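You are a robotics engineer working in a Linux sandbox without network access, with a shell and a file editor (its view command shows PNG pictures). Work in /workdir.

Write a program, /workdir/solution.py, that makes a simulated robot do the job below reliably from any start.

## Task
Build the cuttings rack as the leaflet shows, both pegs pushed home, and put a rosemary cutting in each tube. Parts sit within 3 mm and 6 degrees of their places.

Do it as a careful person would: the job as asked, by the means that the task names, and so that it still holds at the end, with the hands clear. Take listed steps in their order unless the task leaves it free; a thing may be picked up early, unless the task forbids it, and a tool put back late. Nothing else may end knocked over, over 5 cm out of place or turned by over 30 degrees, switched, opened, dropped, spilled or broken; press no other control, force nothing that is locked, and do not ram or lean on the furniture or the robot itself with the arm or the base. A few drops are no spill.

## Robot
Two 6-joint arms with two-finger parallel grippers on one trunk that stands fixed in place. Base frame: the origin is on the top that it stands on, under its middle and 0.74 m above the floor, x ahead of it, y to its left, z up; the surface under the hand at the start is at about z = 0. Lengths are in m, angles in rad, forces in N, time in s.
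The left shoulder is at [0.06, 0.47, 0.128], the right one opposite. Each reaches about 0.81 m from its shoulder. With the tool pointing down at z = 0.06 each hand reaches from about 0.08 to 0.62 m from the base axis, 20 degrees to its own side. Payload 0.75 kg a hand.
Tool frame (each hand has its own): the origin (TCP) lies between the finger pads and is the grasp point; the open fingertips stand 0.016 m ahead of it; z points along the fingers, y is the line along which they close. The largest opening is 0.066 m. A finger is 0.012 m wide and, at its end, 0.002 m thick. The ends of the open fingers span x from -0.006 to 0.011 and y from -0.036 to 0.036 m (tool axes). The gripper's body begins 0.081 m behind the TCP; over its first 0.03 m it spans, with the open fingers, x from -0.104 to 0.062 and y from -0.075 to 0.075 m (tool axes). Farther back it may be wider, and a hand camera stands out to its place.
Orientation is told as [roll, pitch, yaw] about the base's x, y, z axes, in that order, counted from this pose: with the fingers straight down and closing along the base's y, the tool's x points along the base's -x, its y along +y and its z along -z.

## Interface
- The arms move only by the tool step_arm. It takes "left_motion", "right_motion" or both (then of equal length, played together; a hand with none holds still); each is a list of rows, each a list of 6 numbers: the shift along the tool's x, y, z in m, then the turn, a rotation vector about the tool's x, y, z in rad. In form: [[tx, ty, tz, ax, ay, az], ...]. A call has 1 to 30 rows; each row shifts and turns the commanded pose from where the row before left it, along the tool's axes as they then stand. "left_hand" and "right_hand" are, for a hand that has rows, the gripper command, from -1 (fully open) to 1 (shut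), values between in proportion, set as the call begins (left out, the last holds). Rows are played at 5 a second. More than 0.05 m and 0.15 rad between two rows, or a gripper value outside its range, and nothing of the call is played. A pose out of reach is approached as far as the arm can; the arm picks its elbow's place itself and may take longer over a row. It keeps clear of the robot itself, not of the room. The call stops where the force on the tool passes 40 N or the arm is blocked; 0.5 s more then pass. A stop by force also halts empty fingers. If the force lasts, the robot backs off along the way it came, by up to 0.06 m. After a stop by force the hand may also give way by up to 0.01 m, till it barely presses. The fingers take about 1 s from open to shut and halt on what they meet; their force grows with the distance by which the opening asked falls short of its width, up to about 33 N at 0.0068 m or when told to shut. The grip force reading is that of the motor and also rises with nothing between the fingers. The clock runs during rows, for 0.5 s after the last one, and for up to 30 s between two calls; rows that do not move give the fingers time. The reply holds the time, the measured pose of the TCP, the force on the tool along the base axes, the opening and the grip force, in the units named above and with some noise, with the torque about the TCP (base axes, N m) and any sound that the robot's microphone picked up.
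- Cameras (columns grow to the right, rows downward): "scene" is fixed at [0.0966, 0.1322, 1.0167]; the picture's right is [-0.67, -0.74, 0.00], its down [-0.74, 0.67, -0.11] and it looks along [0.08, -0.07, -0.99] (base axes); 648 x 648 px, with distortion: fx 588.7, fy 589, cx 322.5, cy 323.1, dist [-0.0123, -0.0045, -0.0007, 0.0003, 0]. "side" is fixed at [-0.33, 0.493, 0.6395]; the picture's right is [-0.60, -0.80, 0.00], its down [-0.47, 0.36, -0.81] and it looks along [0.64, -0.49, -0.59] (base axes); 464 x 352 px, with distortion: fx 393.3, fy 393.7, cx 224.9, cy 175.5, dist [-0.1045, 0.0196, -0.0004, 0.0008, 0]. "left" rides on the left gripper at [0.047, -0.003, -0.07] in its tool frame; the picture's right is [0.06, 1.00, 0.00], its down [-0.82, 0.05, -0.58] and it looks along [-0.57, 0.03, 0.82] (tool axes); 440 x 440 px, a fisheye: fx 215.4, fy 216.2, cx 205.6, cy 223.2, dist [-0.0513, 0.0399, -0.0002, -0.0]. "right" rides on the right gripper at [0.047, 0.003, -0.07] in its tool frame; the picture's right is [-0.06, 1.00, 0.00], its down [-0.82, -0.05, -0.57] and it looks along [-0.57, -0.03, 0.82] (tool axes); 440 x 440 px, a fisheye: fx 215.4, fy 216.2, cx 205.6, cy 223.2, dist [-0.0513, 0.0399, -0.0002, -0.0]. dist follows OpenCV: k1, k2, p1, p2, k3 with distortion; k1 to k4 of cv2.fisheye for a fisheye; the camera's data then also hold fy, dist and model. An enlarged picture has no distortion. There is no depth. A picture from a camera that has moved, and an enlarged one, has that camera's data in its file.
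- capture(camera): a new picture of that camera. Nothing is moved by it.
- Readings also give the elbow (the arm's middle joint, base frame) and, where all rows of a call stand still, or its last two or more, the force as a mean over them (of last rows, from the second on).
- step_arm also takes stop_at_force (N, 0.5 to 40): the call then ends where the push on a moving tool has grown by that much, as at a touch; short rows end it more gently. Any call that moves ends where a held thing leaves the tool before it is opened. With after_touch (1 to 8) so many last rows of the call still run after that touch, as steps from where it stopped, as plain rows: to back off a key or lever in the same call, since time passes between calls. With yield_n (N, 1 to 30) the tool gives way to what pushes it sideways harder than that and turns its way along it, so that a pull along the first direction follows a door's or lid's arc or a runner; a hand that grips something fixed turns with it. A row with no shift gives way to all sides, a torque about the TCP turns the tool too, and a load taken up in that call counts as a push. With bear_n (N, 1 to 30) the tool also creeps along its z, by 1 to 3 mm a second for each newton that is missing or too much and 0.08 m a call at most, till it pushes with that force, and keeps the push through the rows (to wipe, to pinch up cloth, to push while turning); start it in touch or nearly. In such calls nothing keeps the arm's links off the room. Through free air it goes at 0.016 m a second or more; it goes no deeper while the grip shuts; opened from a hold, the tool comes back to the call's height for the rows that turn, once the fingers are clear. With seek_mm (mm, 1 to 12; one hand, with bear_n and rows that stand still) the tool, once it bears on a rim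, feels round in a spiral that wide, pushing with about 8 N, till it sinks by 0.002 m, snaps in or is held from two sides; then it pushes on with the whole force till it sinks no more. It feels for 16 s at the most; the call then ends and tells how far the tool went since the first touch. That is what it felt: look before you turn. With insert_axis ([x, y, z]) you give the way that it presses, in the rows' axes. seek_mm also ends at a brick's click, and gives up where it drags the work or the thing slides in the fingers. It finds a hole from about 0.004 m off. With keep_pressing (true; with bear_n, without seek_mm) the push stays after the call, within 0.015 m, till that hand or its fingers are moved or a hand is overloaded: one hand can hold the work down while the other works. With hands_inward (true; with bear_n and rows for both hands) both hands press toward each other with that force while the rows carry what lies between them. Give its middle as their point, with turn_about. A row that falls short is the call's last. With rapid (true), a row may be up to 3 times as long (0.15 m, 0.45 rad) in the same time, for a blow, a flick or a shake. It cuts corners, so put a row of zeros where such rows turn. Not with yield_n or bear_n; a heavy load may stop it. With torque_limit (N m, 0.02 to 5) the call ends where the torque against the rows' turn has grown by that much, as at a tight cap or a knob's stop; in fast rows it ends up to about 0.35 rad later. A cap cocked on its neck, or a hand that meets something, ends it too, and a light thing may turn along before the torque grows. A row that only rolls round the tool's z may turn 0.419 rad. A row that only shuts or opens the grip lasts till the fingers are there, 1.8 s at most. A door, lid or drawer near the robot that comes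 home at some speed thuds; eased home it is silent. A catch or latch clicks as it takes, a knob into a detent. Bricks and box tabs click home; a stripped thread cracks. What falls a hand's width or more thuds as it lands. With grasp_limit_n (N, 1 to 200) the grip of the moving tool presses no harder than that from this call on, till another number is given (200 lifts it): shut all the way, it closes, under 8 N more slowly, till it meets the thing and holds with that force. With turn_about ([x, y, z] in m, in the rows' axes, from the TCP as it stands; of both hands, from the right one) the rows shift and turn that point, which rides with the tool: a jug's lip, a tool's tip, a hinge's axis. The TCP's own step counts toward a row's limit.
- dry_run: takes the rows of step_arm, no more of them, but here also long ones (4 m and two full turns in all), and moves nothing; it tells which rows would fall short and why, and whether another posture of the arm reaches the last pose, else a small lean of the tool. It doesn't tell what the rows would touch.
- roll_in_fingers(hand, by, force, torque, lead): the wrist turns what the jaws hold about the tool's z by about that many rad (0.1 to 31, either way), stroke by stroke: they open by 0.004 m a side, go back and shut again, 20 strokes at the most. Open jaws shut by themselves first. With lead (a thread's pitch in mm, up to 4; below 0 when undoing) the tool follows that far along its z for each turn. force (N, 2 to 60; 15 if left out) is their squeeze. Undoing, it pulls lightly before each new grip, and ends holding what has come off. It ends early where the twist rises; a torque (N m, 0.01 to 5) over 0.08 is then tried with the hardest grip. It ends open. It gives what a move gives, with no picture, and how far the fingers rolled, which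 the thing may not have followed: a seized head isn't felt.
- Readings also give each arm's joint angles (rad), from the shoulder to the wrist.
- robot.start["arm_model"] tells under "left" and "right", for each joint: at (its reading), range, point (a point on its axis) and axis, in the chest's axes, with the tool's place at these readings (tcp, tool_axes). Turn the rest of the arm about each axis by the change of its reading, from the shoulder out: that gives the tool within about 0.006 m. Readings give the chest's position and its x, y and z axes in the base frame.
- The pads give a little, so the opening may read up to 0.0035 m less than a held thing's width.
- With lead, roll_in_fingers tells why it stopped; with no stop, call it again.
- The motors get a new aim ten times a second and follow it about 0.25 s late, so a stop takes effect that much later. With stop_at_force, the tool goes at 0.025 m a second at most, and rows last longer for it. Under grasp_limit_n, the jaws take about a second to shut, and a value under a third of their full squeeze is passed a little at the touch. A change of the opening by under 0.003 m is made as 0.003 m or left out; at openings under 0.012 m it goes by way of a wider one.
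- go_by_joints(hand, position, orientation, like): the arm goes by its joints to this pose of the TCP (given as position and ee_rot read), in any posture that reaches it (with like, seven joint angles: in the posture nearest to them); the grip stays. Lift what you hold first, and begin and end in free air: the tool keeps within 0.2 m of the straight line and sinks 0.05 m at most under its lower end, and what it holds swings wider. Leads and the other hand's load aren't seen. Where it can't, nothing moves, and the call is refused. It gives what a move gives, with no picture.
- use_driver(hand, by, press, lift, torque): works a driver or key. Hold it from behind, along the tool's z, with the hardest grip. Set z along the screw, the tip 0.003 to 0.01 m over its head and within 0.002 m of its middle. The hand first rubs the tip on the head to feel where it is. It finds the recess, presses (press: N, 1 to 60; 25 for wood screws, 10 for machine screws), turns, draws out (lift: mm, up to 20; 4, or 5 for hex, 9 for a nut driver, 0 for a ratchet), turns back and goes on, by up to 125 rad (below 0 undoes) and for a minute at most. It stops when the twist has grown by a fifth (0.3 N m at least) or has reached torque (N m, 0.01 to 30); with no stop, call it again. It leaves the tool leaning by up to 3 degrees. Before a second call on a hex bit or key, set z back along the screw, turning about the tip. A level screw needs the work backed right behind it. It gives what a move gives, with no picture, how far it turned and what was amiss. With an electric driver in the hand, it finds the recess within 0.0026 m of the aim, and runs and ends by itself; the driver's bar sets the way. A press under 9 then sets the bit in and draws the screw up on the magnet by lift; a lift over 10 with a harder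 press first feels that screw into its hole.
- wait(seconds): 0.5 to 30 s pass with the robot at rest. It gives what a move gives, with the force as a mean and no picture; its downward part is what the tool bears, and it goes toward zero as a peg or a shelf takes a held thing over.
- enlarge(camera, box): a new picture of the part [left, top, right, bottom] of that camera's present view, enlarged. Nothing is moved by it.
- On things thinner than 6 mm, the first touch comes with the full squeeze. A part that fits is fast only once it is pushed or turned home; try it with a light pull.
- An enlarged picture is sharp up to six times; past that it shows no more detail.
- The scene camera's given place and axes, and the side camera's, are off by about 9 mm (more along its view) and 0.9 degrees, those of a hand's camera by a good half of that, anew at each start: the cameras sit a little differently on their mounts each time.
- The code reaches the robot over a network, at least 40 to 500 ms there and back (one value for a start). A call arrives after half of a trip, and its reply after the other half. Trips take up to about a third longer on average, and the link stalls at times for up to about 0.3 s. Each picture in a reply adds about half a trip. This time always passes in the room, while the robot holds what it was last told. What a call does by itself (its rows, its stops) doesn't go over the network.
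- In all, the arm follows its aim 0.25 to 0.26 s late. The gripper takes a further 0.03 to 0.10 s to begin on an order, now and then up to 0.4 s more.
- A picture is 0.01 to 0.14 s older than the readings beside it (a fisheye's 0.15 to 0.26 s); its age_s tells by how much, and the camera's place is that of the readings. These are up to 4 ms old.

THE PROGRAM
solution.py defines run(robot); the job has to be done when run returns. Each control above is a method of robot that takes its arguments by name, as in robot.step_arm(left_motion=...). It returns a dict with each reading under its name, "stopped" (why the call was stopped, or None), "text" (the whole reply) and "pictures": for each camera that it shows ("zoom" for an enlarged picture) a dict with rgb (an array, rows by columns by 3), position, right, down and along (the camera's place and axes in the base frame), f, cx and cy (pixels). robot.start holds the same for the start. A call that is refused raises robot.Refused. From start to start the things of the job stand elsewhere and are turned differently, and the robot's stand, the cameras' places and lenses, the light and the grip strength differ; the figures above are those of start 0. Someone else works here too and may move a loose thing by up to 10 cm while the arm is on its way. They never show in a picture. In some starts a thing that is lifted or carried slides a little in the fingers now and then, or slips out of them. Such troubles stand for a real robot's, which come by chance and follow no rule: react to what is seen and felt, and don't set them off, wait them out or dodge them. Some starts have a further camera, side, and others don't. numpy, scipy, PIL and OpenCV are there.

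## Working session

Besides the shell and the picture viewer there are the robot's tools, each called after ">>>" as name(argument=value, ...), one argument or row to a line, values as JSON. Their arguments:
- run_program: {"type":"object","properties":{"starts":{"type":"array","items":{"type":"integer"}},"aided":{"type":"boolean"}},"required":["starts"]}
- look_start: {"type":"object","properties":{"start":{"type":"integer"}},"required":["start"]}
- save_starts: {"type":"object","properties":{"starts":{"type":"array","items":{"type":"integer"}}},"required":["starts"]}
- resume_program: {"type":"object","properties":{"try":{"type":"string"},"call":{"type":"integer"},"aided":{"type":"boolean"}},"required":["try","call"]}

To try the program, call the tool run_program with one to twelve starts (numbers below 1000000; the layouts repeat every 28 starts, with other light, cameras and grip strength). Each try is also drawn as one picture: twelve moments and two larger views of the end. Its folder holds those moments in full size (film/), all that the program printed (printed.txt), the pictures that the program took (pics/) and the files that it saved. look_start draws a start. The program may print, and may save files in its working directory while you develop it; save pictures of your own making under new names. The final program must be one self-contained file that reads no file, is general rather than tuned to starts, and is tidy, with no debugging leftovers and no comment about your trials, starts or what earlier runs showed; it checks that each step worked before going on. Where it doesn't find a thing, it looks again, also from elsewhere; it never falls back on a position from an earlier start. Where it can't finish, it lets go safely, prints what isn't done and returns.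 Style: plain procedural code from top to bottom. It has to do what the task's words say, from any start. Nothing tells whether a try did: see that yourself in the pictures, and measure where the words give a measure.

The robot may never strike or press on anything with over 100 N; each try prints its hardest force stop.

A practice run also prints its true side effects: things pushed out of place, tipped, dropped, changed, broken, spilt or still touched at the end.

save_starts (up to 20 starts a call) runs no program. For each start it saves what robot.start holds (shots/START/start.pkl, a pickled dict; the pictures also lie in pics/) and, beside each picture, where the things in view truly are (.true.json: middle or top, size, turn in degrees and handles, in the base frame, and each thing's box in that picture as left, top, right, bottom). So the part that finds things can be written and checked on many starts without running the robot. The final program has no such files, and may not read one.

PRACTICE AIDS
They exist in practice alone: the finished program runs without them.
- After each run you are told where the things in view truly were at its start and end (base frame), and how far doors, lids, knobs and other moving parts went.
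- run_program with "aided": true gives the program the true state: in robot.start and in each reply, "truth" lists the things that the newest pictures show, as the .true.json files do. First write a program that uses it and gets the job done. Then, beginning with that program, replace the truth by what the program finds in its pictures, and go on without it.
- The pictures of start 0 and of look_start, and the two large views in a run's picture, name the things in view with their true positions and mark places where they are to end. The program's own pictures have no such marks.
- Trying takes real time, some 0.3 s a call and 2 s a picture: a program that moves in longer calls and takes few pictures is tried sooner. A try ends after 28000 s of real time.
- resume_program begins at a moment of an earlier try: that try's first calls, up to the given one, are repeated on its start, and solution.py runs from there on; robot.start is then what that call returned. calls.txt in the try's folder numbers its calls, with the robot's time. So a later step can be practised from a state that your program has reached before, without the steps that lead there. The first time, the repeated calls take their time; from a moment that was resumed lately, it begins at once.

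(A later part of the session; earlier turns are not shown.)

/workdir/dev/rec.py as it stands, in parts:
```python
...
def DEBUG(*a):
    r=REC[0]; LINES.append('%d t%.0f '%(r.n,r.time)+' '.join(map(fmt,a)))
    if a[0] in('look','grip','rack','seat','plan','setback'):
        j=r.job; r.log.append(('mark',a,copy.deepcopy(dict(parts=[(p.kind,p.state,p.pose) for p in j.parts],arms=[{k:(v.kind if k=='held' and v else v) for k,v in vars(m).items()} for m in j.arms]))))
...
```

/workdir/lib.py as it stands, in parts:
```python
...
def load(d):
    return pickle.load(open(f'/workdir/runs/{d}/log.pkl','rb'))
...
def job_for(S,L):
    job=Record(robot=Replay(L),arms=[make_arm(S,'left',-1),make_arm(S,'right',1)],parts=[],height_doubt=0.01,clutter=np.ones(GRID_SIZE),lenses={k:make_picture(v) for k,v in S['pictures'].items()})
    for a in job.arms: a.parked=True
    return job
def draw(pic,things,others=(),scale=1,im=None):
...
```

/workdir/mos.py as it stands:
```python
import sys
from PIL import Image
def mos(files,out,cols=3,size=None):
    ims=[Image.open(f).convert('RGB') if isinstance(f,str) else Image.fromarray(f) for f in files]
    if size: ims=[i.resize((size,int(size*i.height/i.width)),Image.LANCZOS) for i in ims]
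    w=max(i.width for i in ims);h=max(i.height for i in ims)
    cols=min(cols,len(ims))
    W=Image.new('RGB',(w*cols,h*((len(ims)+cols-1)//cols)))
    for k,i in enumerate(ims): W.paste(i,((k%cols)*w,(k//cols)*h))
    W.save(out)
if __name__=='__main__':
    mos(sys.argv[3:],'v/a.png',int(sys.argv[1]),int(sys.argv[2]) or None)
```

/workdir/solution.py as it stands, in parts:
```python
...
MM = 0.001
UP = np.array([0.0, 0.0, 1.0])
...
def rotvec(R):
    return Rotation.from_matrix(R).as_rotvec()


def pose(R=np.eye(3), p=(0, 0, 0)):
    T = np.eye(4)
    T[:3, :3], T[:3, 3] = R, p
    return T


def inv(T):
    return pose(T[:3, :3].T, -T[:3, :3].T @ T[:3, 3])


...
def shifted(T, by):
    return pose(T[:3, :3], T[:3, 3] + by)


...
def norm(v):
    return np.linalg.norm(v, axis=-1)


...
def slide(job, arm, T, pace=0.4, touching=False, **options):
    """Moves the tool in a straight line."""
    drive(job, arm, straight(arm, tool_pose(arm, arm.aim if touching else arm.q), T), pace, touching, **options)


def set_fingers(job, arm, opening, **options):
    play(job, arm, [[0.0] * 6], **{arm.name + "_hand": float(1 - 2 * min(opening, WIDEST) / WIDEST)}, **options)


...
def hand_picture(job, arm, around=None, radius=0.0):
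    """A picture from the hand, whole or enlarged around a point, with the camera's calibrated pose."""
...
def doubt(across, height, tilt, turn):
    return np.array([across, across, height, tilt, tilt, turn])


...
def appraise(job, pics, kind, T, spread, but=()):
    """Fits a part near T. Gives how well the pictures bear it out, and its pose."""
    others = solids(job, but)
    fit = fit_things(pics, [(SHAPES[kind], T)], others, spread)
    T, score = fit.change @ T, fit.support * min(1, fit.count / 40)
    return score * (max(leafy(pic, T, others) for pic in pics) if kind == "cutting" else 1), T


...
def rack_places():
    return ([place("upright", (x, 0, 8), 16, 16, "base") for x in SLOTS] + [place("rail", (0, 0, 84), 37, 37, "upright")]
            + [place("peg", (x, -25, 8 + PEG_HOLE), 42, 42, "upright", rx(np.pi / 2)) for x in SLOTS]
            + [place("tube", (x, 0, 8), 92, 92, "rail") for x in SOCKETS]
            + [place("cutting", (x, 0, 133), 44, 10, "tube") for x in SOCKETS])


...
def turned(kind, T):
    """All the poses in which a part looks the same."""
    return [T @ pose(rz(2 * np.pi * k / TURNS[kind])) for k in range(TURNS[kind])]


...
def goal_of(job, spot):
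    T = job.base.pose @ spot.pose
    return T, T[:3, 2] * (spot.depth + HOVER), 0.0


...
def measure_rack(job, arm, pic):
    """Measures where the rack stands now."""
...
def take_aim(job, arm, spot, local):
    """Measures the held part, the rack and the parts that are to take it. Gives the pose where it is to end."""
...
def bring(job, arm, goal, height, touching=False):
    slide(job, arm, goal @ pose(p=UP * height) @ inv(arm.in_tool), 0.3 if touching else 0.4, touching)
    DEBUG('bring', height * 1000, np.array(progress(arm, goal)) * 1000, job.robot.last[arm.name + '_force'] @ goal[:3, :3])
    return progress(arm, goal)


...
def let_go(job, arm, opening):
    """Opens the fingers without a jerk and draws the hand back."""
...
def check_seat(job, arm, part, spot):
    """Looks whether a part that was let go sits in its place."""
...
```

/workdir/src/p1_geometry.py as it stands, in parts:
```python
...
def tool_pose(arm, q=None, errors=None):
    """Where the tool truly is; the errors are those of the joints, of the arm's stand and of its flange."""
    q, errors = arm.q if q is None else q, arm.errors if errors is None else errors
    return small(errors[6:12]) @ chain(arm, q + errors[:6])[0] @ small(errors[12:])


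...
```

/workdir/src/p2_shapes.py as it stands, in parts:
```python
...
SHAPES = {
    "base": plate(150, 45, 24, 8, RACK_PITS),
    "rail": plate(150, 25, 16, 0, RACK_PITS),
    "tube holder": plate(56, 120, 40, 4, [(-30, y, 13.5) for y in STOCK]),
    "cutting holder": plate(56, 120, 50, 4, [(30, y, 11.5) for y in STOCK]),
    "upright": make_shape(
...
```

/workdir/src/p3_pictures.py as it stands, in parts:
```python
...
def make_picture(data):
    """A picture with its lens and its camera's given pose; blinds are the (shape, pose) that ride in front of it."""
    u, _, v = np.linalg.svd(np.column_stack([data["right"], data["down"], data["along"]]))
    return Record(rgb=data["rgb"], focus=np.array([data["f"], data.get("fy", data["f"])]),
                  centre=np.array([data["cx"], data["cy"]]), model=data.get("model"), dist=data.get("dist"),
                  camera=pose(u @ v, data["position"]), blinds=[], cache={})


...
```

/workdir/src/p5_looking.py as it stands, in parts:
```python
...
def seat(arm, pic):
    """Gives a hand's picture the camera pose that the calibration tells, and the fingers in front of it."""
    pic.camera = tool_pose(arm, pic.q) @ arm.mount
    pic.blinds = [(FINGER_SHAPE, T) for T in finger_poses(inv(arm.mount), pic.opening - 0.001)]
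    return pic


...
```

```bash
cd /workdir; grep -v -E ' (learn|base|rail|tube|cutting|upright|peg|tube holder|cutting holder) [0-9.]+ \[' runs/013_start2/debug.txt | head -0; awk '$3!="learn" && NR>40' runs/013_start2/debug.txt | cut -c1-120 | grep -v -E '^[0-9]+ t[0-9]+ (cutting|tube) ' | head -110; tail -14 runs/013_start3/debug.txt | head -5
```

```text
45 t158 letters {-1: [], 1: [np.float32(1.439863), np.float32(2.3307726), np.float32(1.953837), np.float32(1.4928219)]}
45 t158 plan upright left 0.05 0.00
50 t180 look upright 0.62 [0.15 0.72 0.04] [ 0.34  0.2  -0.26]
53 t184 look upright 0.66 [ 0.07  0.27 -0.28] [-0.02 -0.01 -0.22]
56 t191 arrive [-1.37  0.21 -0.15]
57 t193 closed 15.10
59 t196 grip upright 0.74 156 [-0.18  0.18 -0.19  0.4  -0.3  -0.01]
61 t199 grip upright 0.74 153 [ 0.44  0.05 -0.49 -0.23 -0.35  0.03]
61 t199 rack 0.76 365 [-0.15  0.36  0.16  0.   -0.01  0.14]
62 t202 bring 28.00 [28.79  1.08] [-0.16  0.15  2.5 ]
63 t202 grip upright 0.72 153 [ 0.01 -0.01 -0.03 -0.01 -0.03 -0.1 ]
63 t202 rack 0.74 333 [-0.13  0.35  0.15 -0.   -0.01 -0.08]
64 t205 bring 23.00 [22.39  0.34] [ 0.35 -1.25  2.2 ]
65 t207 bring 19.00 [19.68  0.41] [0.43 1.44 1.8 ]
66 t209 bring 13.68 [13.77  0.4 ] [0.74 0.72 2.4 ]
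67 t211 bring 10.00 [10.37  0.29] [-0.3  0.4  1.8]
68 t213 bring -1.00 [0.07 0.64] [0.06 0.2  8.9 ]
73 t221 rack 0.77 396 [ 0.01 -0.19 -0.41  0.01  0.   -0.  ]
73 t221 seat 0.68 [-0.32  0.24  0.4 ] [-0.09  0.01 -0.12]
73 t221 plan upright right 0.15 15.00
77 t233 look upright 0.65 [ 0.06 -0.27 -0.2 ] [-0.06  0.42  0.35]
80 t237 look upright 0.63 [-0.14 -0.35 -0.09] [-0.36  0.19 -0.24]
83 t244 arrive [ 0.74  0.24 -0.61]
84 t245 closed 14.90
86 t248 grip upright 0.74 180 [-0.87 -0.13 -2.81 -0.64 -0.36  0.39]
88 t252 grip upright 0.74 179 [ 0.28  0.1  -0.66 -0.05 -0.01 -0.1 ]
88 t252 rack 0.63 333 [ 0.   -0.92  0.3   0.01 -0.01  0.17]
89 t255 bring 28.00 [28.25  1.58] [-2.75  0.94  2.3 ]
90 t255 grip upright 0.73 179 [ 0.1   0.01 -0.31  0.01 -0.02 -0.08]
90 t255 rack 0.66 296 [ 0.23  0.02  0.35  0.01 -0.01 -0.03]
91 t257 bring 23.00 [21.15  1.17] [ 2.66 -2.59 -0.1 ]
92 t259 bring 19.00 [19.13  0.48] [-8.88  6.56  1.39]
93 t261 bring 13.13 [14.15  0.6 ] [ 0.63 -1.03  2.5 ]
94 t263 bring 10.00 [13.94  1.09] [-2.44  1.27  3.3 ]
95 t265 bring 7.50 [11.68  1.3 ] [ 2.64 -1.64 -1.8 ]
96 t267 bring 5.00 [11.58  1.4 ] [-1.01  1.14  1.  ]
97 t269 bring -1.00 [1.36 1.61] [-0.21 -0.35  2.3 ]
98 t271 bring -3.50 [0.95 1.39] [-0.38  1.16 -0.7 ]
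99 t273 bring -6.00 [0.85 1.26] [-3.22  2.13  0.4 ]
100 t275 bring -8.50 [0.55 1.63] [-3.5   1.91 10.1 ]
105 t282 rack 0.60 369 [-0.43  0.14 -0.27  0.01 -0.    0.23]
105 t282 seat 0.74 [-0.08 -0.4   1.49] [-0.07 -0.07 -0.03]
105 t282 plan rail left 0.04 0.00
109 t298 look rail 0.69 [-0.2  -0.25  0.14] [-0.14 -0.   -0.09]
112 t302 look rail 0.71 [ 0.36 -0.23  0.14] [-0.06  0.    0.02]
115 t308 arrive [ 0.1  -0.17 -1.37]
116 t310 closed 49.30
118 t313 grip rail 0.71 281 [ 0.04  0.13 -1.33 -0.15 -0.03  0.07]
120 t317 grip rail 0.76 281 [ 0.01 -0.01  0.01  0.12  0.02  0.01]
120 t317 rack 0.53 156 [ 0.38  0.88 -0.12 -0.    0.   -0.36]
120 t317 taker 0.66 82 [-0.07  0.39 -0.1   0.01  0.   -0.08]
121 t320 bring 49.00 [54.18  0.9 ] [ 6.8   1.09 -0.4 ]
122 t320 grip rail 0.75 281 [ 0.02 -0.03 -0.07  0.01  0.03  0.03]
122 t320 rack 0.56 139 [-0.35 -0.84 -0.01 -0.   -0.   -0.01]
122 t320 taker 0.67 69 [-0.08  0.18  0.14  0.01  0.   -0.07]
123 t323 bring 44.00 [48.82  1.03] [0.01 0.73 1.6 ]
124 t325 bring 40.00 [41.62  0.98] [ 0.77 -0.23  1.3 ]
125 t327 bring 35.62 [36.52  0.94] [-0.09  0.76  1.3 ]
126 t329 bring 31.00 [30.42  0.19] [-0.48  0.14  0.4 ]
127 t331 bring 15.42 [16.71  0.78] [-0.51  0.06  8.6 ]
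128 t333 bring 1.71 [15.69  4.35] [ 0.41  0.41 23.3 ]
130 t336 bring 49.00 [47.83  1.24] [ 0.33 -0.31 -5.4 ]
131 t336 grip rail 0.75 272 [ 0.18  0.06 -1.4   0.26  1.67  0.04]
131 t336 rack 0.62 147 [ 0.4   0.8   0.09 -0.    0.   -0.04]
131 t336 taker 0.69 73 [ 0.08 -0.2  -0.01 -0.03 -0.01 -0.06]
132 t339 bring 44.00 [43.46  0.47] [ 6.99  2.09 -0.1 ]
133 t341 bring 40.00 [40.57  2.13] [2.31 0.04 1.7 ]
134 t343 bring 49.00 [48.77  1.69] [ 1.63  0.55 -5.2 ]
135 t345 bring 44.00 [46.26  1.05] [ 1.55 -0.05  0.8 ]
136 t347 bring 40.00 [39.16  0.48] [-0.39  0.43  0.5 ]
137 t349 bring 33.16 [33.36  0.8 ] [-0.26  0.18  0.9 ]
138 t350 bring 30.66 [31.76  0.51] [-0.55 -0.77  1.7 ]
139 t353 bring 16.76 [17.94  1.5 ] [0.18 0.26 1.4 ]
140 t355 bring 2.94 [16.52  4.9 ] [ 0.65 -0.59 23.4 ]
142 t358 bring 49.00 [49.56  1.19] [-0.75 -0.41 -4.1 ]
143 t358 grip rail 0.75 267 [ 0.15 -0.02 -0.6   0.14  1.7   0.05]
143 t358 rack 0.60 131 [-0.03 -0.41  0.14 -0.   -0.   -0.01]
143 t358 taker 0.70 60 [-0.    0.19 -0.01  0.01 -0.01 -0.07]
144 t361 bring 44.00 [42.2   0.36] [ 6.46  1.72 -1.5 ]
145 t363 bring 40.00 [40.92  1.67] [4.51 1.47 0.5 ]
146 t365 bring 49.00 [48.72  0.64] [ 0.46 -0.56 -4.9 ]
147 t367 bring 44.00 [45.21  0.55] [ 0.92 -0.07  0.8 ]
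148 t368 bring 40.00 [40.61  0.71] [1.04 0.   1.5 ]
149 t370 bring 34.61 [34.51  0.38] [ 1.49 -0.24  0.9 ]
150 t372 bring 31.00 [31.21  0.62] [0.34 0.11 1.7 ]
151 t375 bring 16.21 [16.6  0.6] [0.63 0.02 2.1 ]
152 t377 bring 1.60 [1.69 0.49] [ 0.38 -0.11  1.6 ]
153 t379 bring -1.00 [-0.01  0.45] [ 0.08 -0.75  8.2 ]
158 t386 rack 0.64 272 [ 0.49  0.33 -0.49  0.    0.02  0.11]
158 t386 seat 0.76 [ 0.42 -0.02  0.08] [-0.04 -0.07 -0.05]
158 t386 plan peg left 1.63 90.00
161 t395 look peg 0.73 [ 0.04 -0.26  0.1 ] [-0.05  0.33 -0.15]
164 t400 look peg 0.72 [-0.2  -0.15 -0.23] [ 0.3  -0.02 -0.05]
167 t406 arrive [0.55 0.14 0.44]
168 t408 closed 18.90
170 t410 grip peg 0.82 159 [-0.74  0.19  1.01 -0.   -0.09  0.2 ]
172 t416 grip peg 0.82 159 [-0.06 -0.01  0.11 -0.04 -0.85  0.03]
172 t416 rack 0.64 198 [ 0.06 -0.38  0.66  0.01  0.01  0.12]
172 t416 taker 0.89 42 [-0.66  0.01 -0.02 -0.    0.02 -0.01]
173 t419 bring 54.00 [53.62  0.62] [ 0.8   1.74 -0.2 ]
174 t419 grip peg 0.79 159 [ 0.    0.02  0.   -0.05 -0.   -0.06]
174 t419 rack 0.72 231 [-0.24 -0.34  0.06  0.02  0.02 -0.12]
174 t419 taker 0.70 53 [ 0.01  0.24 -0.02 -0.   -0.   -0.01]
175 t422 bring 49.00 [49.47  0.33] [-1.5   3.81  0.52]
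176 t424 bring 45.00 [44.83  0.32] [1.3  1.78 1.37]
177 t426 bring 38.83 [38.68  0.5 ] [0.6  2.23 1.61]
178 t428 bring 36.00 [37.04  1.16] [1.3  0.92 1.11]
179 t430 bring 22.04 [24.32  0.94] [ 3.31 -4.47  2.72]
180 t432 bring 9.32 [17.49  0.48] [-3.49 -5.53 10.35]
182 t435 bring 54.00 [53.3   1.93] [-0.31  5.1  -0.97]
         ~~~~~^^^^^^^
  File "solution.py", line 1359, in build
    fill(job, spot)
    ~~~~^^^^^^^^^^^
  File "solution.py", line 1343, in fill
```

View /workdir/runs/013_start2/film.png

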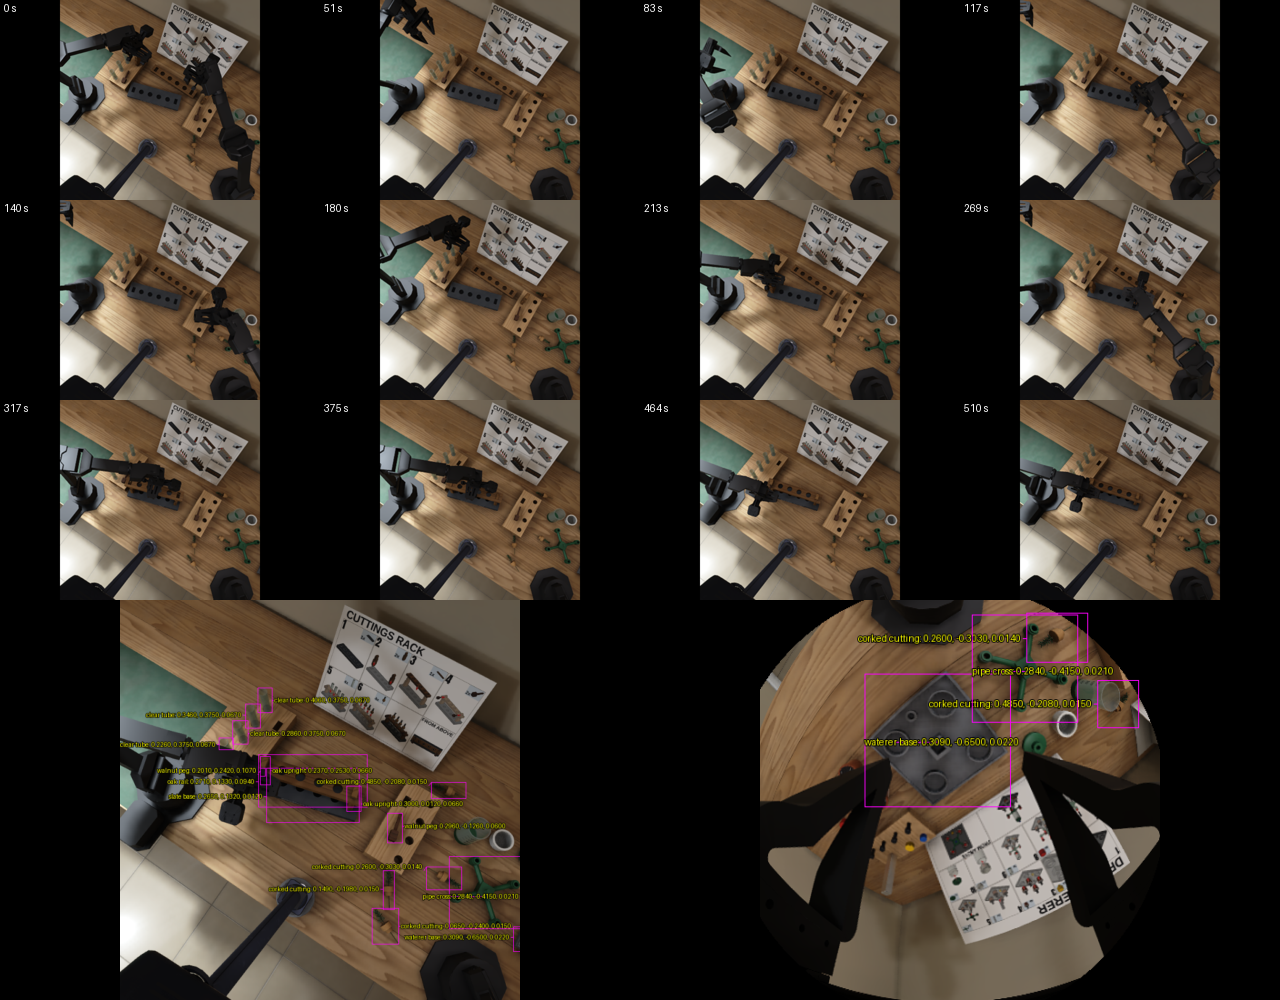

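```bash
cd /workdir; awk '$1>=180 && $1<=226' runs/013_start2/debug.txt | cut -c1-100 | grep -v -E 'taker'; ls runs/013_start2/pics | tail -12; tail -30 runs/013_start3/debug.txt | head -5
```

```text
180 t432 bring 9.32 [17.49  0.48] [-3.49 -5.53 10.35]
182 t435 bring 54.00 [53.3   1.93] [-0.31  5.1  -0.97]
183 t435 grip peg 0.80 158 [ 0.05  0.02  0.01  0.05 -1.78 -0.14]
183 t435 rack 0.80 206 [ 0.31  0.69 -0.25 -0.01 -0.02 -0.35]
184 t438 bring 49.00 [49.16  0.55] [-0.3   1.6  -0.47]
185 t440 bring 45.00 [45.    0.73] [0.9  1.21 1.19]
186 t442 bring 39.00 [40.11  0.69] [-0.    1.44  0.42]
187 t444 bring 36.00 [36.85  1.12] [0.7  1.88 1.39]
188 t446 bring 21.85 [26.    0.25] [-1.6  -4.16  5.97]
189 t448 bring 11.00 [19.94  0.45] [-6.7  -5.1  11.63]
191 t452 bring 54.00 [52.56  0.71] [1.2  3.36 0.26]
192 t452 grip peg 0.79 158 [-0.24  0.   -0.05  0.09 -1.34 -0.09]
192 t452 rack 0.62 209 [ 2.38  0.87  0.34  0.01  0.02 -0.96]
193 t454 bring 49.00 [49.97  0.61] [-0.11  6.31  0.81]
194 t456 bring 45.00 [44.38  1.33] [-1.8  -0.1   1.11]
195 t458 bring 54.00 [55.63  0.49] [ 0.   -1.84 -0.09]
196 t460 bring 49.00 [47.54  0.45] [-0.4   0.46  0.96]
197 t462 bring 45.00 [44.81  0.79] [ 0.1  -1.13  0.72]
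198 t464 bring 38.81 [39.32  0.36] [-0.8   0.45  1.37]
199 t466 bring 36.00 [37.13  0.34] [0.3  1.59 2.51]
200 t468 bring 22.13 [26.27  1.14] [-2.4  -4.08  6.14]
201 t470 bring 11.27 [23.4   1.65] [-9.1  -5.67 15.24]
203 t474 bring 54.00 [52.93  1.65] [ 1.6   5.15 -0.24]
204 t474 grip peg 0.75 160 [-0.03 -0.   -0.2  -0.01 -0.63 -0.05]
204 t474 rack 0.67 249 [ 0.13  0.52 -0.05 -0.03  0.01 -0.15]
205 t476 bring 49.00 [48.85  0.81] [ 1.5  -2.69  1.13]
206 t478 bring 45.00 [45.55  1.77] [-0.8   1.3   0.56]
207 t480 bring 54.00 [54.72  1.09] [ 0.4   1.01 -0.66]
208 t482 bring 49.00 [48.15  0.46] [-1.4  -0.69  0.23]
209 t484 bring 45.00 [44.53  0.41] [-0.7   1.99 -0.08]
210 t486 bring 38.53 [39.48  0.45] [0.8  0.29 1.22]
211 t488 bring 36.00 [36.98  0.52] [-0.3   1.24  1.17]
212 t490 bring 21.98 [25.86  1.12] [ 1.1  -4.39  5.44]
213 t492 bring 10.86 [22.82  2.05] [-7.79 -5.11 14.16]
215 t496 bring 54.00 [54.43  1.36] [0.3  5.38 0.43]
216 t496 grip peg 0.75 160 [-0.02 -0.01 -0.24 -0.01 -0.46 -0.05]
216 t496 rack 0.68 262 [ 0.18 -0.19  0.06 -0.01 -0.01  0.02]
217 t498 bring 49.00 [48.85  0.57] [-1.3   0.51  0.04]
218 t500 bring 45.00 [45.41  0.7 ] [0.2  0.48 0.13]
219 t502 bring 39.41 [40.8   0.83] [ 0.3  -1.46  1.16]
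220 t504 bring 36.00 [36.81  0.9 ] [ 0.   -0.77  2.07]
221 t506 bring 21.81 [24.51  2.31] [-2.   -4.93  5.91]
222 t508 bring 9.51 [22.07  3.36] [-10.99  -5.73  16.79]
236_left.json
236_left.png
238_left.json
238_left.png
249_left.json
249_left.png
251_left.json
251_left.png
258_left.json
258_left.png
259_scene.json
259_scene.png
90 t216 bring 23.00 [24.    0.37] [-4.09  2.11  0.1 ]
91 t218 bring 19.00 [19.3   1.51] [-0.5 -0.2  2.1]
92 t220 bring 28.00 [26.61  1.49] [ 0.4 -0.3 -3.5]
93 t221 bring 23.00 [23.5   0.46] [0.  0.2 1.6]
94 t223 bring 19.00 [18.32  0.04] [ 1.8  -0.61 -0.3 ]
```

```bash
cd /workdir; cat >> lib.py <<'E'
def states(d):
    """(call number, tag, state, last hand picture) for each mark"""
    S,L=load(d); n=0; last=None; out=[]; truth=None
    for name,k,r in L:
        if name=='mark':
            pic=None
            if last:
                a=Record(**r['arms'][last[0]=='right']); pic=make_picture(last[1]); pic.q,pic.opening=last[2] if last[2] is not None else a.q,a.opening; seat(a,pic)
            out.append(Record(n=n,tag=k,state=r,pic=pic,arm=last and a,truth=truth))
        else:
            n+=1
            if r.get('truth'): truth=r['truth']
            if k.get('camera') in('left','right'): last=(k['camera'],list(r['pictures'].values())[0],None)
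    return out
def things_of(m):
    T=[(SHAPES[k],P) for k,s,P in m.state['parts'] if s in('loose','set')]
    if m.arm.held: T.append((SHAPES[m.arm.held],tool_pose(m.arm)@m.arm.in_tool))
    return T
E
cat > show.py <<'E'
from lib import *
# show.py run cols size overlay n1 n2 ...
d=sys.argv[1]; cols,size,ov=map(int,sys.argv[2:5]); M=states(d); S,L=load(d); calls=[e for e in L if e[0]!='mark']; ims=[]
for n in map(int,sys.argv[5:]):
    ms=[m for m in M if m.n==n]
    if ms and ov: im=draw(ms[-1].pic,things_of(ms[-1]),scale=size/440)
    else: im=cv2.resize(list(calls[n-1][2]['pictures'].values())[0]['rgb'],(size,size),interpolation=cv2.INTER_CUBIC)
    cv2.putText(im,str(n),(5,25),0,0.8,(255,255,0),2); ims.append(im)
mos(ims,'v/a.png',cols)
E
python show.py 013_start2 3 600 0 174 181 202 223 129 141; grep -n -E 'look rail' runs/013_start3/debug.txt
```

```text
99:107 t250 look rail 0.64 [-0.4   0.05 -0.01] [-0.13  0.02  0.02]
100:110 t254 look rail 0.17 [-2.24  0.92 -0.69] [ 0.18 -0.03 -0.1 ]
```

View /workdir/v/a.png

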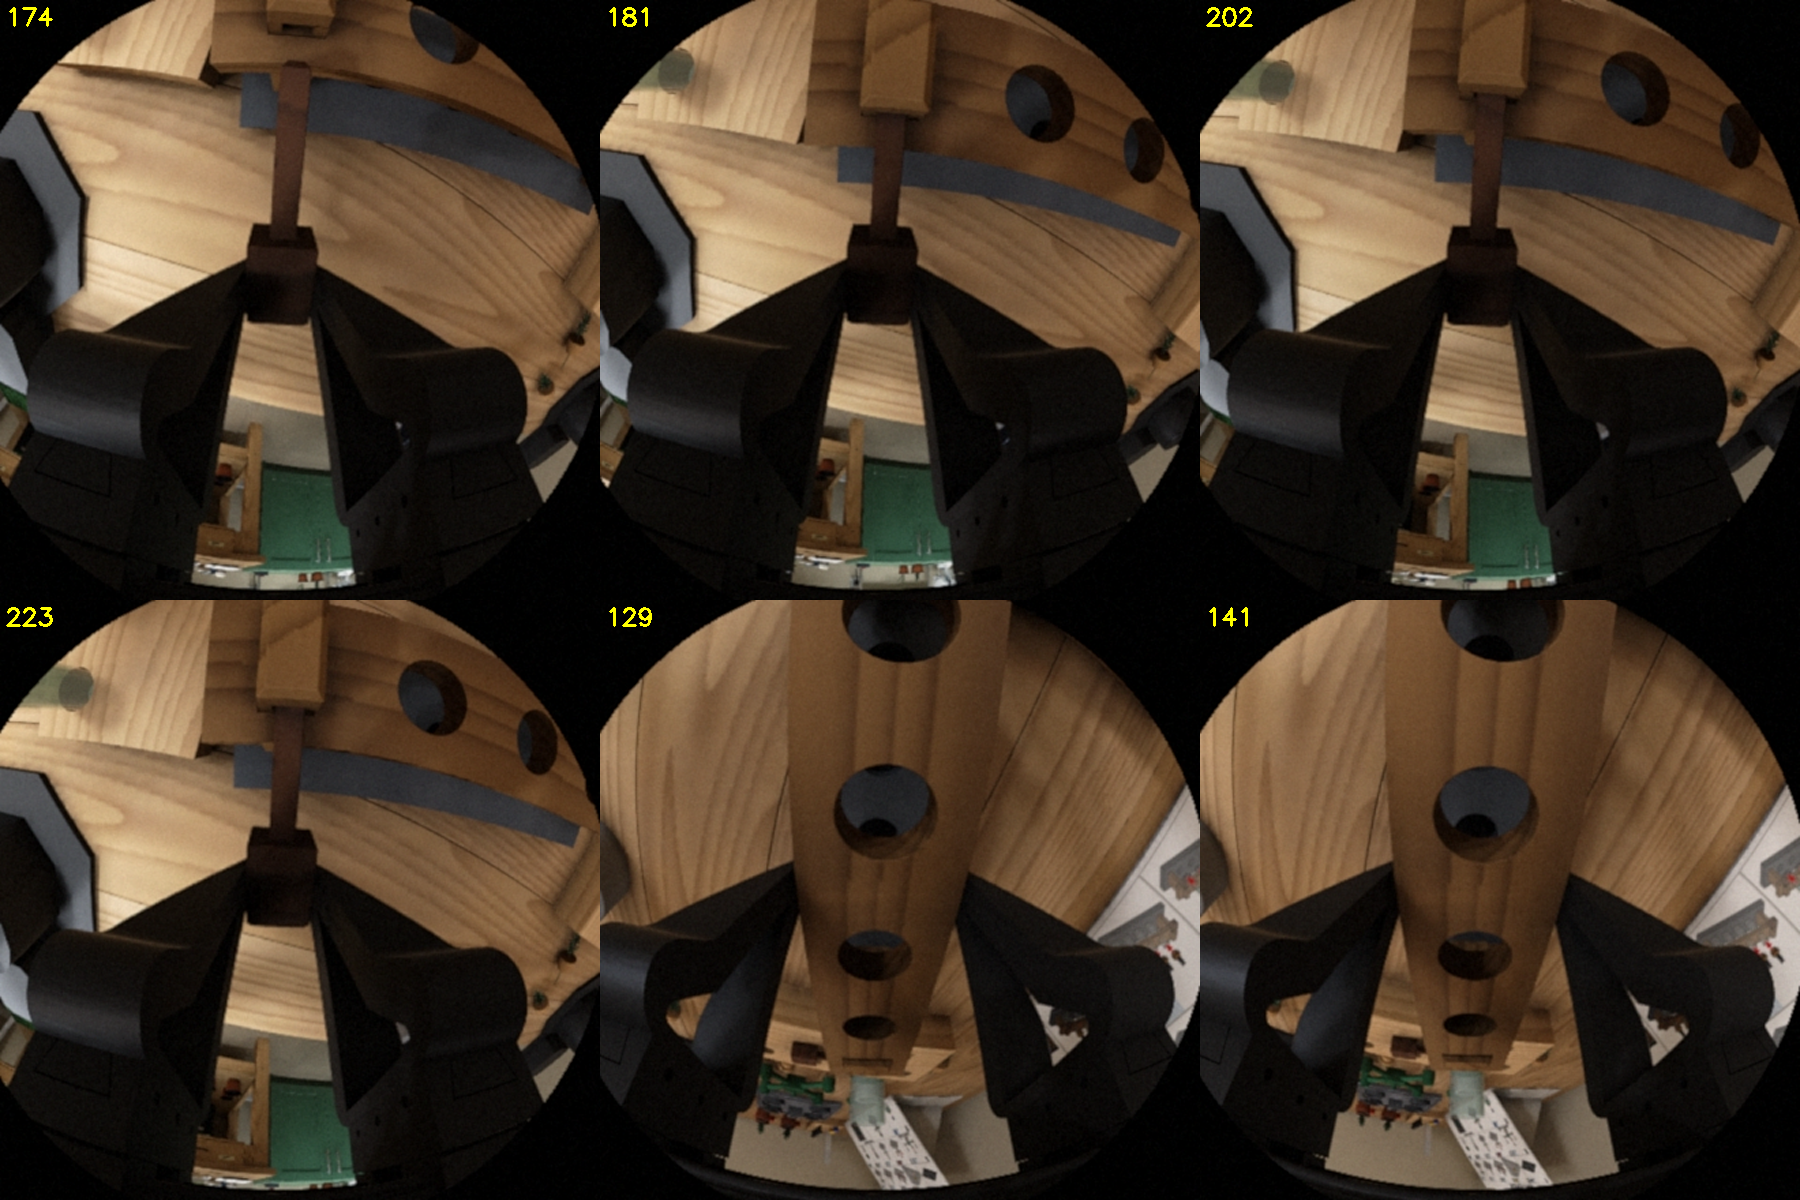

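```bash
cd /workdir; sed -n '172,177p' runs/013_start2/calls.txt | cut -c1-150; cat > mkres.py <<'E'
# mkres.py run n experiment.py : solution.py that restores the job as it was at mark n and runs experiment(job)
from lib import *
import base64,zlib
d,n,f=sys.argv[1],int(sys.argv[2]),sys.argv[3]
m=[m for m in states(d) if m.n==n][-1]; J=pickle.load(open(f'runs/{d}/job.pkl','rb'))
for l in J.lenses.values(): l.rgb=np.zeros_like(l.rgb); l.cache={}
blob=base64.b64encode(zlib.compress(pickle.dumps((m.state,J.clutter.astype(np.float16),J.lenses)))).decode()
src=''.join(open(p).read() for p in sorted(glob.glob('src/p*.py')))+open('dev/rec.py').read()
src+=f'''
import base64,zlib
def build(robot):
    state,clutter,lenses=pickle.loads(zlib.decompress(base64.b64decode("{blob}")))
    job=Record(robot=robot,arms=[Record(**a) for a in state['arms']],places=rack_places(),height_doubt=0.001,lenses=lenses,clutter=clutter.astype(float),
        parts=[Record(kind=k,shape=SHAPES[k],state=s,pose=T,misses=0) for k,s,T in state['parts']])
    job.base=[p for p in job.parts if p.kind=='base'][0]; robot.job=job; robot.n={n}
    for a in job.arms:
        if a.held: a.held=[p for p in job.parts if p.state=='held' and p.kind==a.held][0]
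    for s in job.places:
        for p in job.parts:
            if p.state=='set' and p.kind==s.kind and norm((job.base.pose@s.pose-p.pose)[:3,3])<0.02: s.part=p
    experiment(job)
'''+open(f).read()
open('solution.py','w').write(src); compile(src,'s','exec')
E
cat > dev/x1.py <<'E'
def experiment(job):
    arm=job.arms[0]; spot=min((s for s in job.places if s.kind=='peg'),key=lambda s:norm((goal_of(job,s)[0]-tool_pose(arm))[:3,3]))
    now=tool_pose(arm)@arm.in_tool
    local=inv(job.base.pose)@max(turned('peg',goal_of(job,spot)[0]),key=lambda T:np.trace(T[:3,:3].T@now[:3,:3]))
    goal=take_aim(job,arm,spot,local)
    for h in (49,45,39,36,33): bring(job,arm,goal,h*MM,h<44)
    hand_picture(job,arm)
    part=let_go(job,arm,0.036)
    pic=hand_picture(job,arm); measure_rack(job,arm,pic)
    score,part.pose=appraise(job,[pic],'peg',part.pose,doubt(0.002,0.003,0.06,0.04),[part]); off=inv(job.base.pose@local)@part.pose
    DEBUG('seat',score,off[:3,3]*1000,np.degrees(rotvec(off[:3,:3])))
    set_fingers(job,arm,0.0,grasp_limit_n=10)
    h=off[2,3]
    def push(h,up=0,touch=True):
        T=shifted(goal@pose(p=UP*(h+0.013+0.0075))@inv(arm.in_tool),UP*up)
        slide(job,arm,T,0.3,touch); got=(inv(goal)@tool_pose(arm)@arm.in_tool)[:3,3]*1000-[0,0,20.5]
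        DEBUG('push',h*1000,got,job.robot.last['left_force']@goal[:3,:3])
    push(h+0.01,0.04,False); push(h+0.01,0.015,False); push(h+0.01,0.0,False); push(h+0.004,0.0,False)
    for k,z in enumerate(np.arange(h,-0.008,-0.004)):
        push(z)
        if k%2==0: hand_picture(job,arm)
    hand_picture(job,arm)
    push(0.01,0,False); push(0.01,0.05,False)
    check_seat(job,arm,part,spot)
E
python mkres.py 013_start2 174 dev/x1.py
```

```text
172 416.8 s capture
173 419.2 s step_arm
174 419.6 s capture
175 422.0 s step_arm
176 424.0 s step_arm
177 425.9 s step_arm
```

>>> resume_program(
  try="013_start2",
  call=174,
  aided=true,
)

```text
start 2: the program ran to its end; ended at 484 s after 39 calls; force stops 0; side effects: none; picture: runs/014_start2/film.png
truly, at the start (base frame, m): slate base middle [0.262, 0.131, 0.012], turned -73.0 degrees; oak rail middle [0.401, 0.088, 0.008], turned -93.0 degrees; oak upright middle [0.376, 0.315, 0.081], turned -90.0 degrees; walnut peg middle [0.261, 0.324, 0.05], turned -80.0 degrees; clear tube middle [0.226, 0.375, 0.067], turned -90.0 degrees; clear tube middle [0.286, 0.375, 0.067], turned -90.0 degrees; clear tube middle [0.346, 0.375, 0.067], turned -90.0 degrees; clear tube middle [0.406, 0.375, 0.067], turned -90.0 degrees; oak upright middle [0.376, -0.115, 0.091], turned -90.0 degrees; walnut peg middle [0.296, -0.126, 0.06], turned -79.0 degrees; corked cutting middle [0.065, -0.24, 0.015], turned 157.0 degrees; corked cutting middle [0.26, -0.303, 0.014], turned -178.0 degrees; corked cutting middle [0.485, -0.208, 0.015], turned -170.0 degrees; corked cutting middle [0.149, -0.198, 0.015], turned 122.0 degrees; rack leaflet middle [0.611, 0.07, 0.133], turned -89.0 degrees; water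 tank middle [0.399, -0.305, 0.05], turned -90.0 degrees
truly, at the end (base frame, m): slate base middle [0.266, 0.132, 0.012], turned -75.0 degrees; oak rail middle [0.266, 0.132, 0.092], turned -75.0 degrees; oak upright middle [0.234, 0.253, 0.065], turned -75.0 degrees; walnut peg middle [0.198, 0.243, 0.103], turned -74.0 degrees; clear tube middle [0.226, 0.375, 0.067], turned -90.0 degrees; clear tube middle [0.286, 0.375, 0.067], turned -90.0 degrees; clear tube middle [0.346, 0.375, 0.067], turned -90.0 degrees; clear tube middle [0.406, 0.375, 0.067], turned -90.0 degrees; oak upright middle [0.297, 0.012, 0.065], turned -75.0 degrees; walnut peg middle [0.296, -0.126, 0.06], turned -79.0 degrees; corked cutting middle [0.065, -0.24, 0.015], turned 157.0 degrees; corked cutting middle [0.26, -0.303, 0.014], turned -178.0 degrees; corked cutting middle [0.485, -0.208, 0.015], turned -170.0 degrees; corked cutting middle [0.149, -0.198, 0.015], turned 122.0 degrees; waterer base middle [0.309, -0.65, 0.022], turned -90.0 degrees; pipe cross middle [0.284, -0.415, 0.021], turned -90.0 degrees
t 482.8 84
```

```bash
cd /workdir; cat runs/014_start2/debug.txt | cut -c1-110; python - <<'E'
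from lib import *
S,L=load('014_start2'); ims=[]; n=174
for name,k,r in L:
    if name=='mark': continue
    n+=1
    if name=='capture':
        print(n,[(t['name'][-4:],t['centre'],t['yaw'],t['tilt']) for t in r['truth'] if t['name'] in('slate base','oak rail') or (t['name']=='walnut peg' and t['centre'][2]>0.08)])
        if k['camera']=='left': ims.append(r['pictures']['left']['rgb'][:300,60:360])
mos(ims,'v/a.png',5,360)
E
```

```text
175 t0 grip peg 0.80 159 [-0.04  0.01  0.05 -0.05  0.19 -0.02]
175 t0 rack 0.72 232 [-0.31 -0.38  0.13  0.02  0.02 -0.12]
175 t0 taker 0.68 54 [ 0.06  0.14  0.   -0.   -0.   -0.  ]
176 t423 bring 49.00 [49.39  1.18] [0.8  1.46 1.38]
177 t425 bring 45.00 [44.48  0.74] [1.3  0.85 0.99]
178 t427 bring 39.00 [39.79  0.95] [0.7  1.45 0.75]
179 t428 bring 36.00 [37.14  0.84] [0.6  0.22 1.01]
180 t430 bring 33.00 [35.33  1.38] [1.9  0.87 1.62]
185 t437 rack 0.68 427 [-0.25  0.58 -0.39  0.01 -0.02  0.15]
185 t437 seat 0.77 [ 4.73 -0.91 35.25] [0.42 3.   1.4 ]
187 t444 push 45.25 [-40.25   0.33  45.52] [-3.3   1.12 -0.6 ]
188 t446 push 45.25 [-14.65   0.08  45.47] [-2.7   0.89  0.16]
189 t448 push 45.25 [-0.25 -0.3  44.77] [-2.5   0.41  0.02]
190 t450 push 39.25 [ 1.42 -0.84 38.47] [-1.    3.52  0.44]
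191 t452 push 35.25 [ 1.13 -0.6  34.65] [ 2.   -1.38  0.42]
193 t455 push 31.25 [ 0.99 -0.47 33.98] [-0.2  -0.39  1.97]
194 t457 push 27.25 [ 0.71  0.03 32.92] [-1.5   0.6   5.61]
196 t459 push 23.25 [ 0.21  0.51 31.95] [-3.5   0.54  7.89]
197 t461 push 19.25 [-0.2   1.23 30.99] [-6.9   0.07 12.56]
199 t464 push 15.25 [-0.88  1.77 27.91] [-5.6  -0.43 12.82]
200 t466 push 11.25 [-1.28  2.27 25.22] [-7.7  -0.2  14.46]
202 t468 push 7.25 [-2.31  2.25 21.09] [-8.8   0.02 14.42]
203 t470 push 3.25 [-2.97  2.45 19.75] [-11.8   -0.95  18.31]
205 t473 push -0.75 [-4.26  3.21 18.28] [-12.9    1.02  19.74]
206 t475 push -4.75 [-5.16  3.87 17.16] [-14.8   -1.43  22.34]
209 t478 push 10.00 [-3.28  2.43 19.52] [-8.4  -0.63  8.27]
210 t481 push 10.00 [-48.01  -2.24   4.98] [3.6  0.99 1.24]
212 t483 rack 0.60 505 [ 3.65  0.92 -0.16 -0.   -0.   -1.85]
212 t483 seat 0.24 [0.37 0.6  3.73] [-0.06  0.3  -0.04]
175 [('base', [0.262, 0.131, 0.012], -73.0, 0), ('rail', [0.262, 0.131, 0.092], -73.0, 0), (' peg', [0.163, 0.232, 0.108], -73.0, 1)]
181 [('base', [0.262, 0.131, 0.012], -73.0, 0), ('rail', [0.265, 0.132, 0.093], -74.0, 2), (' peg', [0.181, 0.238, 0.108], -73.0, 1)]
185 [('base', [0.262, 0.131, 0.012], -74.0, 0), ('rail', [0.262, 0.131, 0.092], -73.0, 0), (' peg', [0.18, 0.238, 0.102], -74.0, 6)]
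192 [('base', [0.262, 0.131, 0.012], -74.0, 0), ('rail', [0.262, 0.131, 0.092], -73.0, 0), (' peg', [0.18, 0.238, 0.102], -74.0, 5)]
195 [('base', [0.262, 0.131, 0.012], -74.0, 0), ('rail', [0.263, 0.131, 0.092], -74.0, 0), (' peg', [0.182, 0.238, 0.102], -74.0, 5)]
198 [('base', [0.262, 0.131, 0.012], -74.0, 0), ('rail', [0.264, 0.131, 0.093], -74.0, 0), (' peg', [0.184, 0.238, 0.103], -73.0, 5)]
201 [('base', [0.264, 0.132, 0.012], -74.0, 0), ('rail', [0.267, 0.132, 0.093], -75.0, 1), (' peg', [0.189, 0.24, 0.104], -72.0, 4)]
204 [('base', [0.265, 0.132, 0.012], -75.0, 0), ('rail', [0.269, 0.133, 0.093], -76.0, 1), (' peg', [0.194, 0.241, 0.105], -71.0, 3)]
207 [('base', [0.266, 0.132, 0.012], -75.0, 0), ('rail', [0.271, 0.134, 0.093], -76.0, 3), (' peg', [0.197, 0.241, 0.106], -70.0, 2)]
208 [('base', [0.266, 0.132, 0.012], -75.0, 0), ('rail', [0.271, 0.134, 0.094], -76.0, 3), (' peg', [0.197, 0.241, 0.106], -70.0, 2)]
212 [('base', [0.266, 0.132, 0.012], -75.0, 0), ('rail', [0.266, 0.132, 0.092], -75.0, 0), (' peg', [0.198, 0.243, 0.103], -74.0, 3)]
213 [('base', [0.266, 0.132, 0.012], -75.0, 0), ('rail', [0.266, 0.132, 0.092], -75.0, 0), (' peg', [0.198, 0.243, 0.103], -74.0, 3)]
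```

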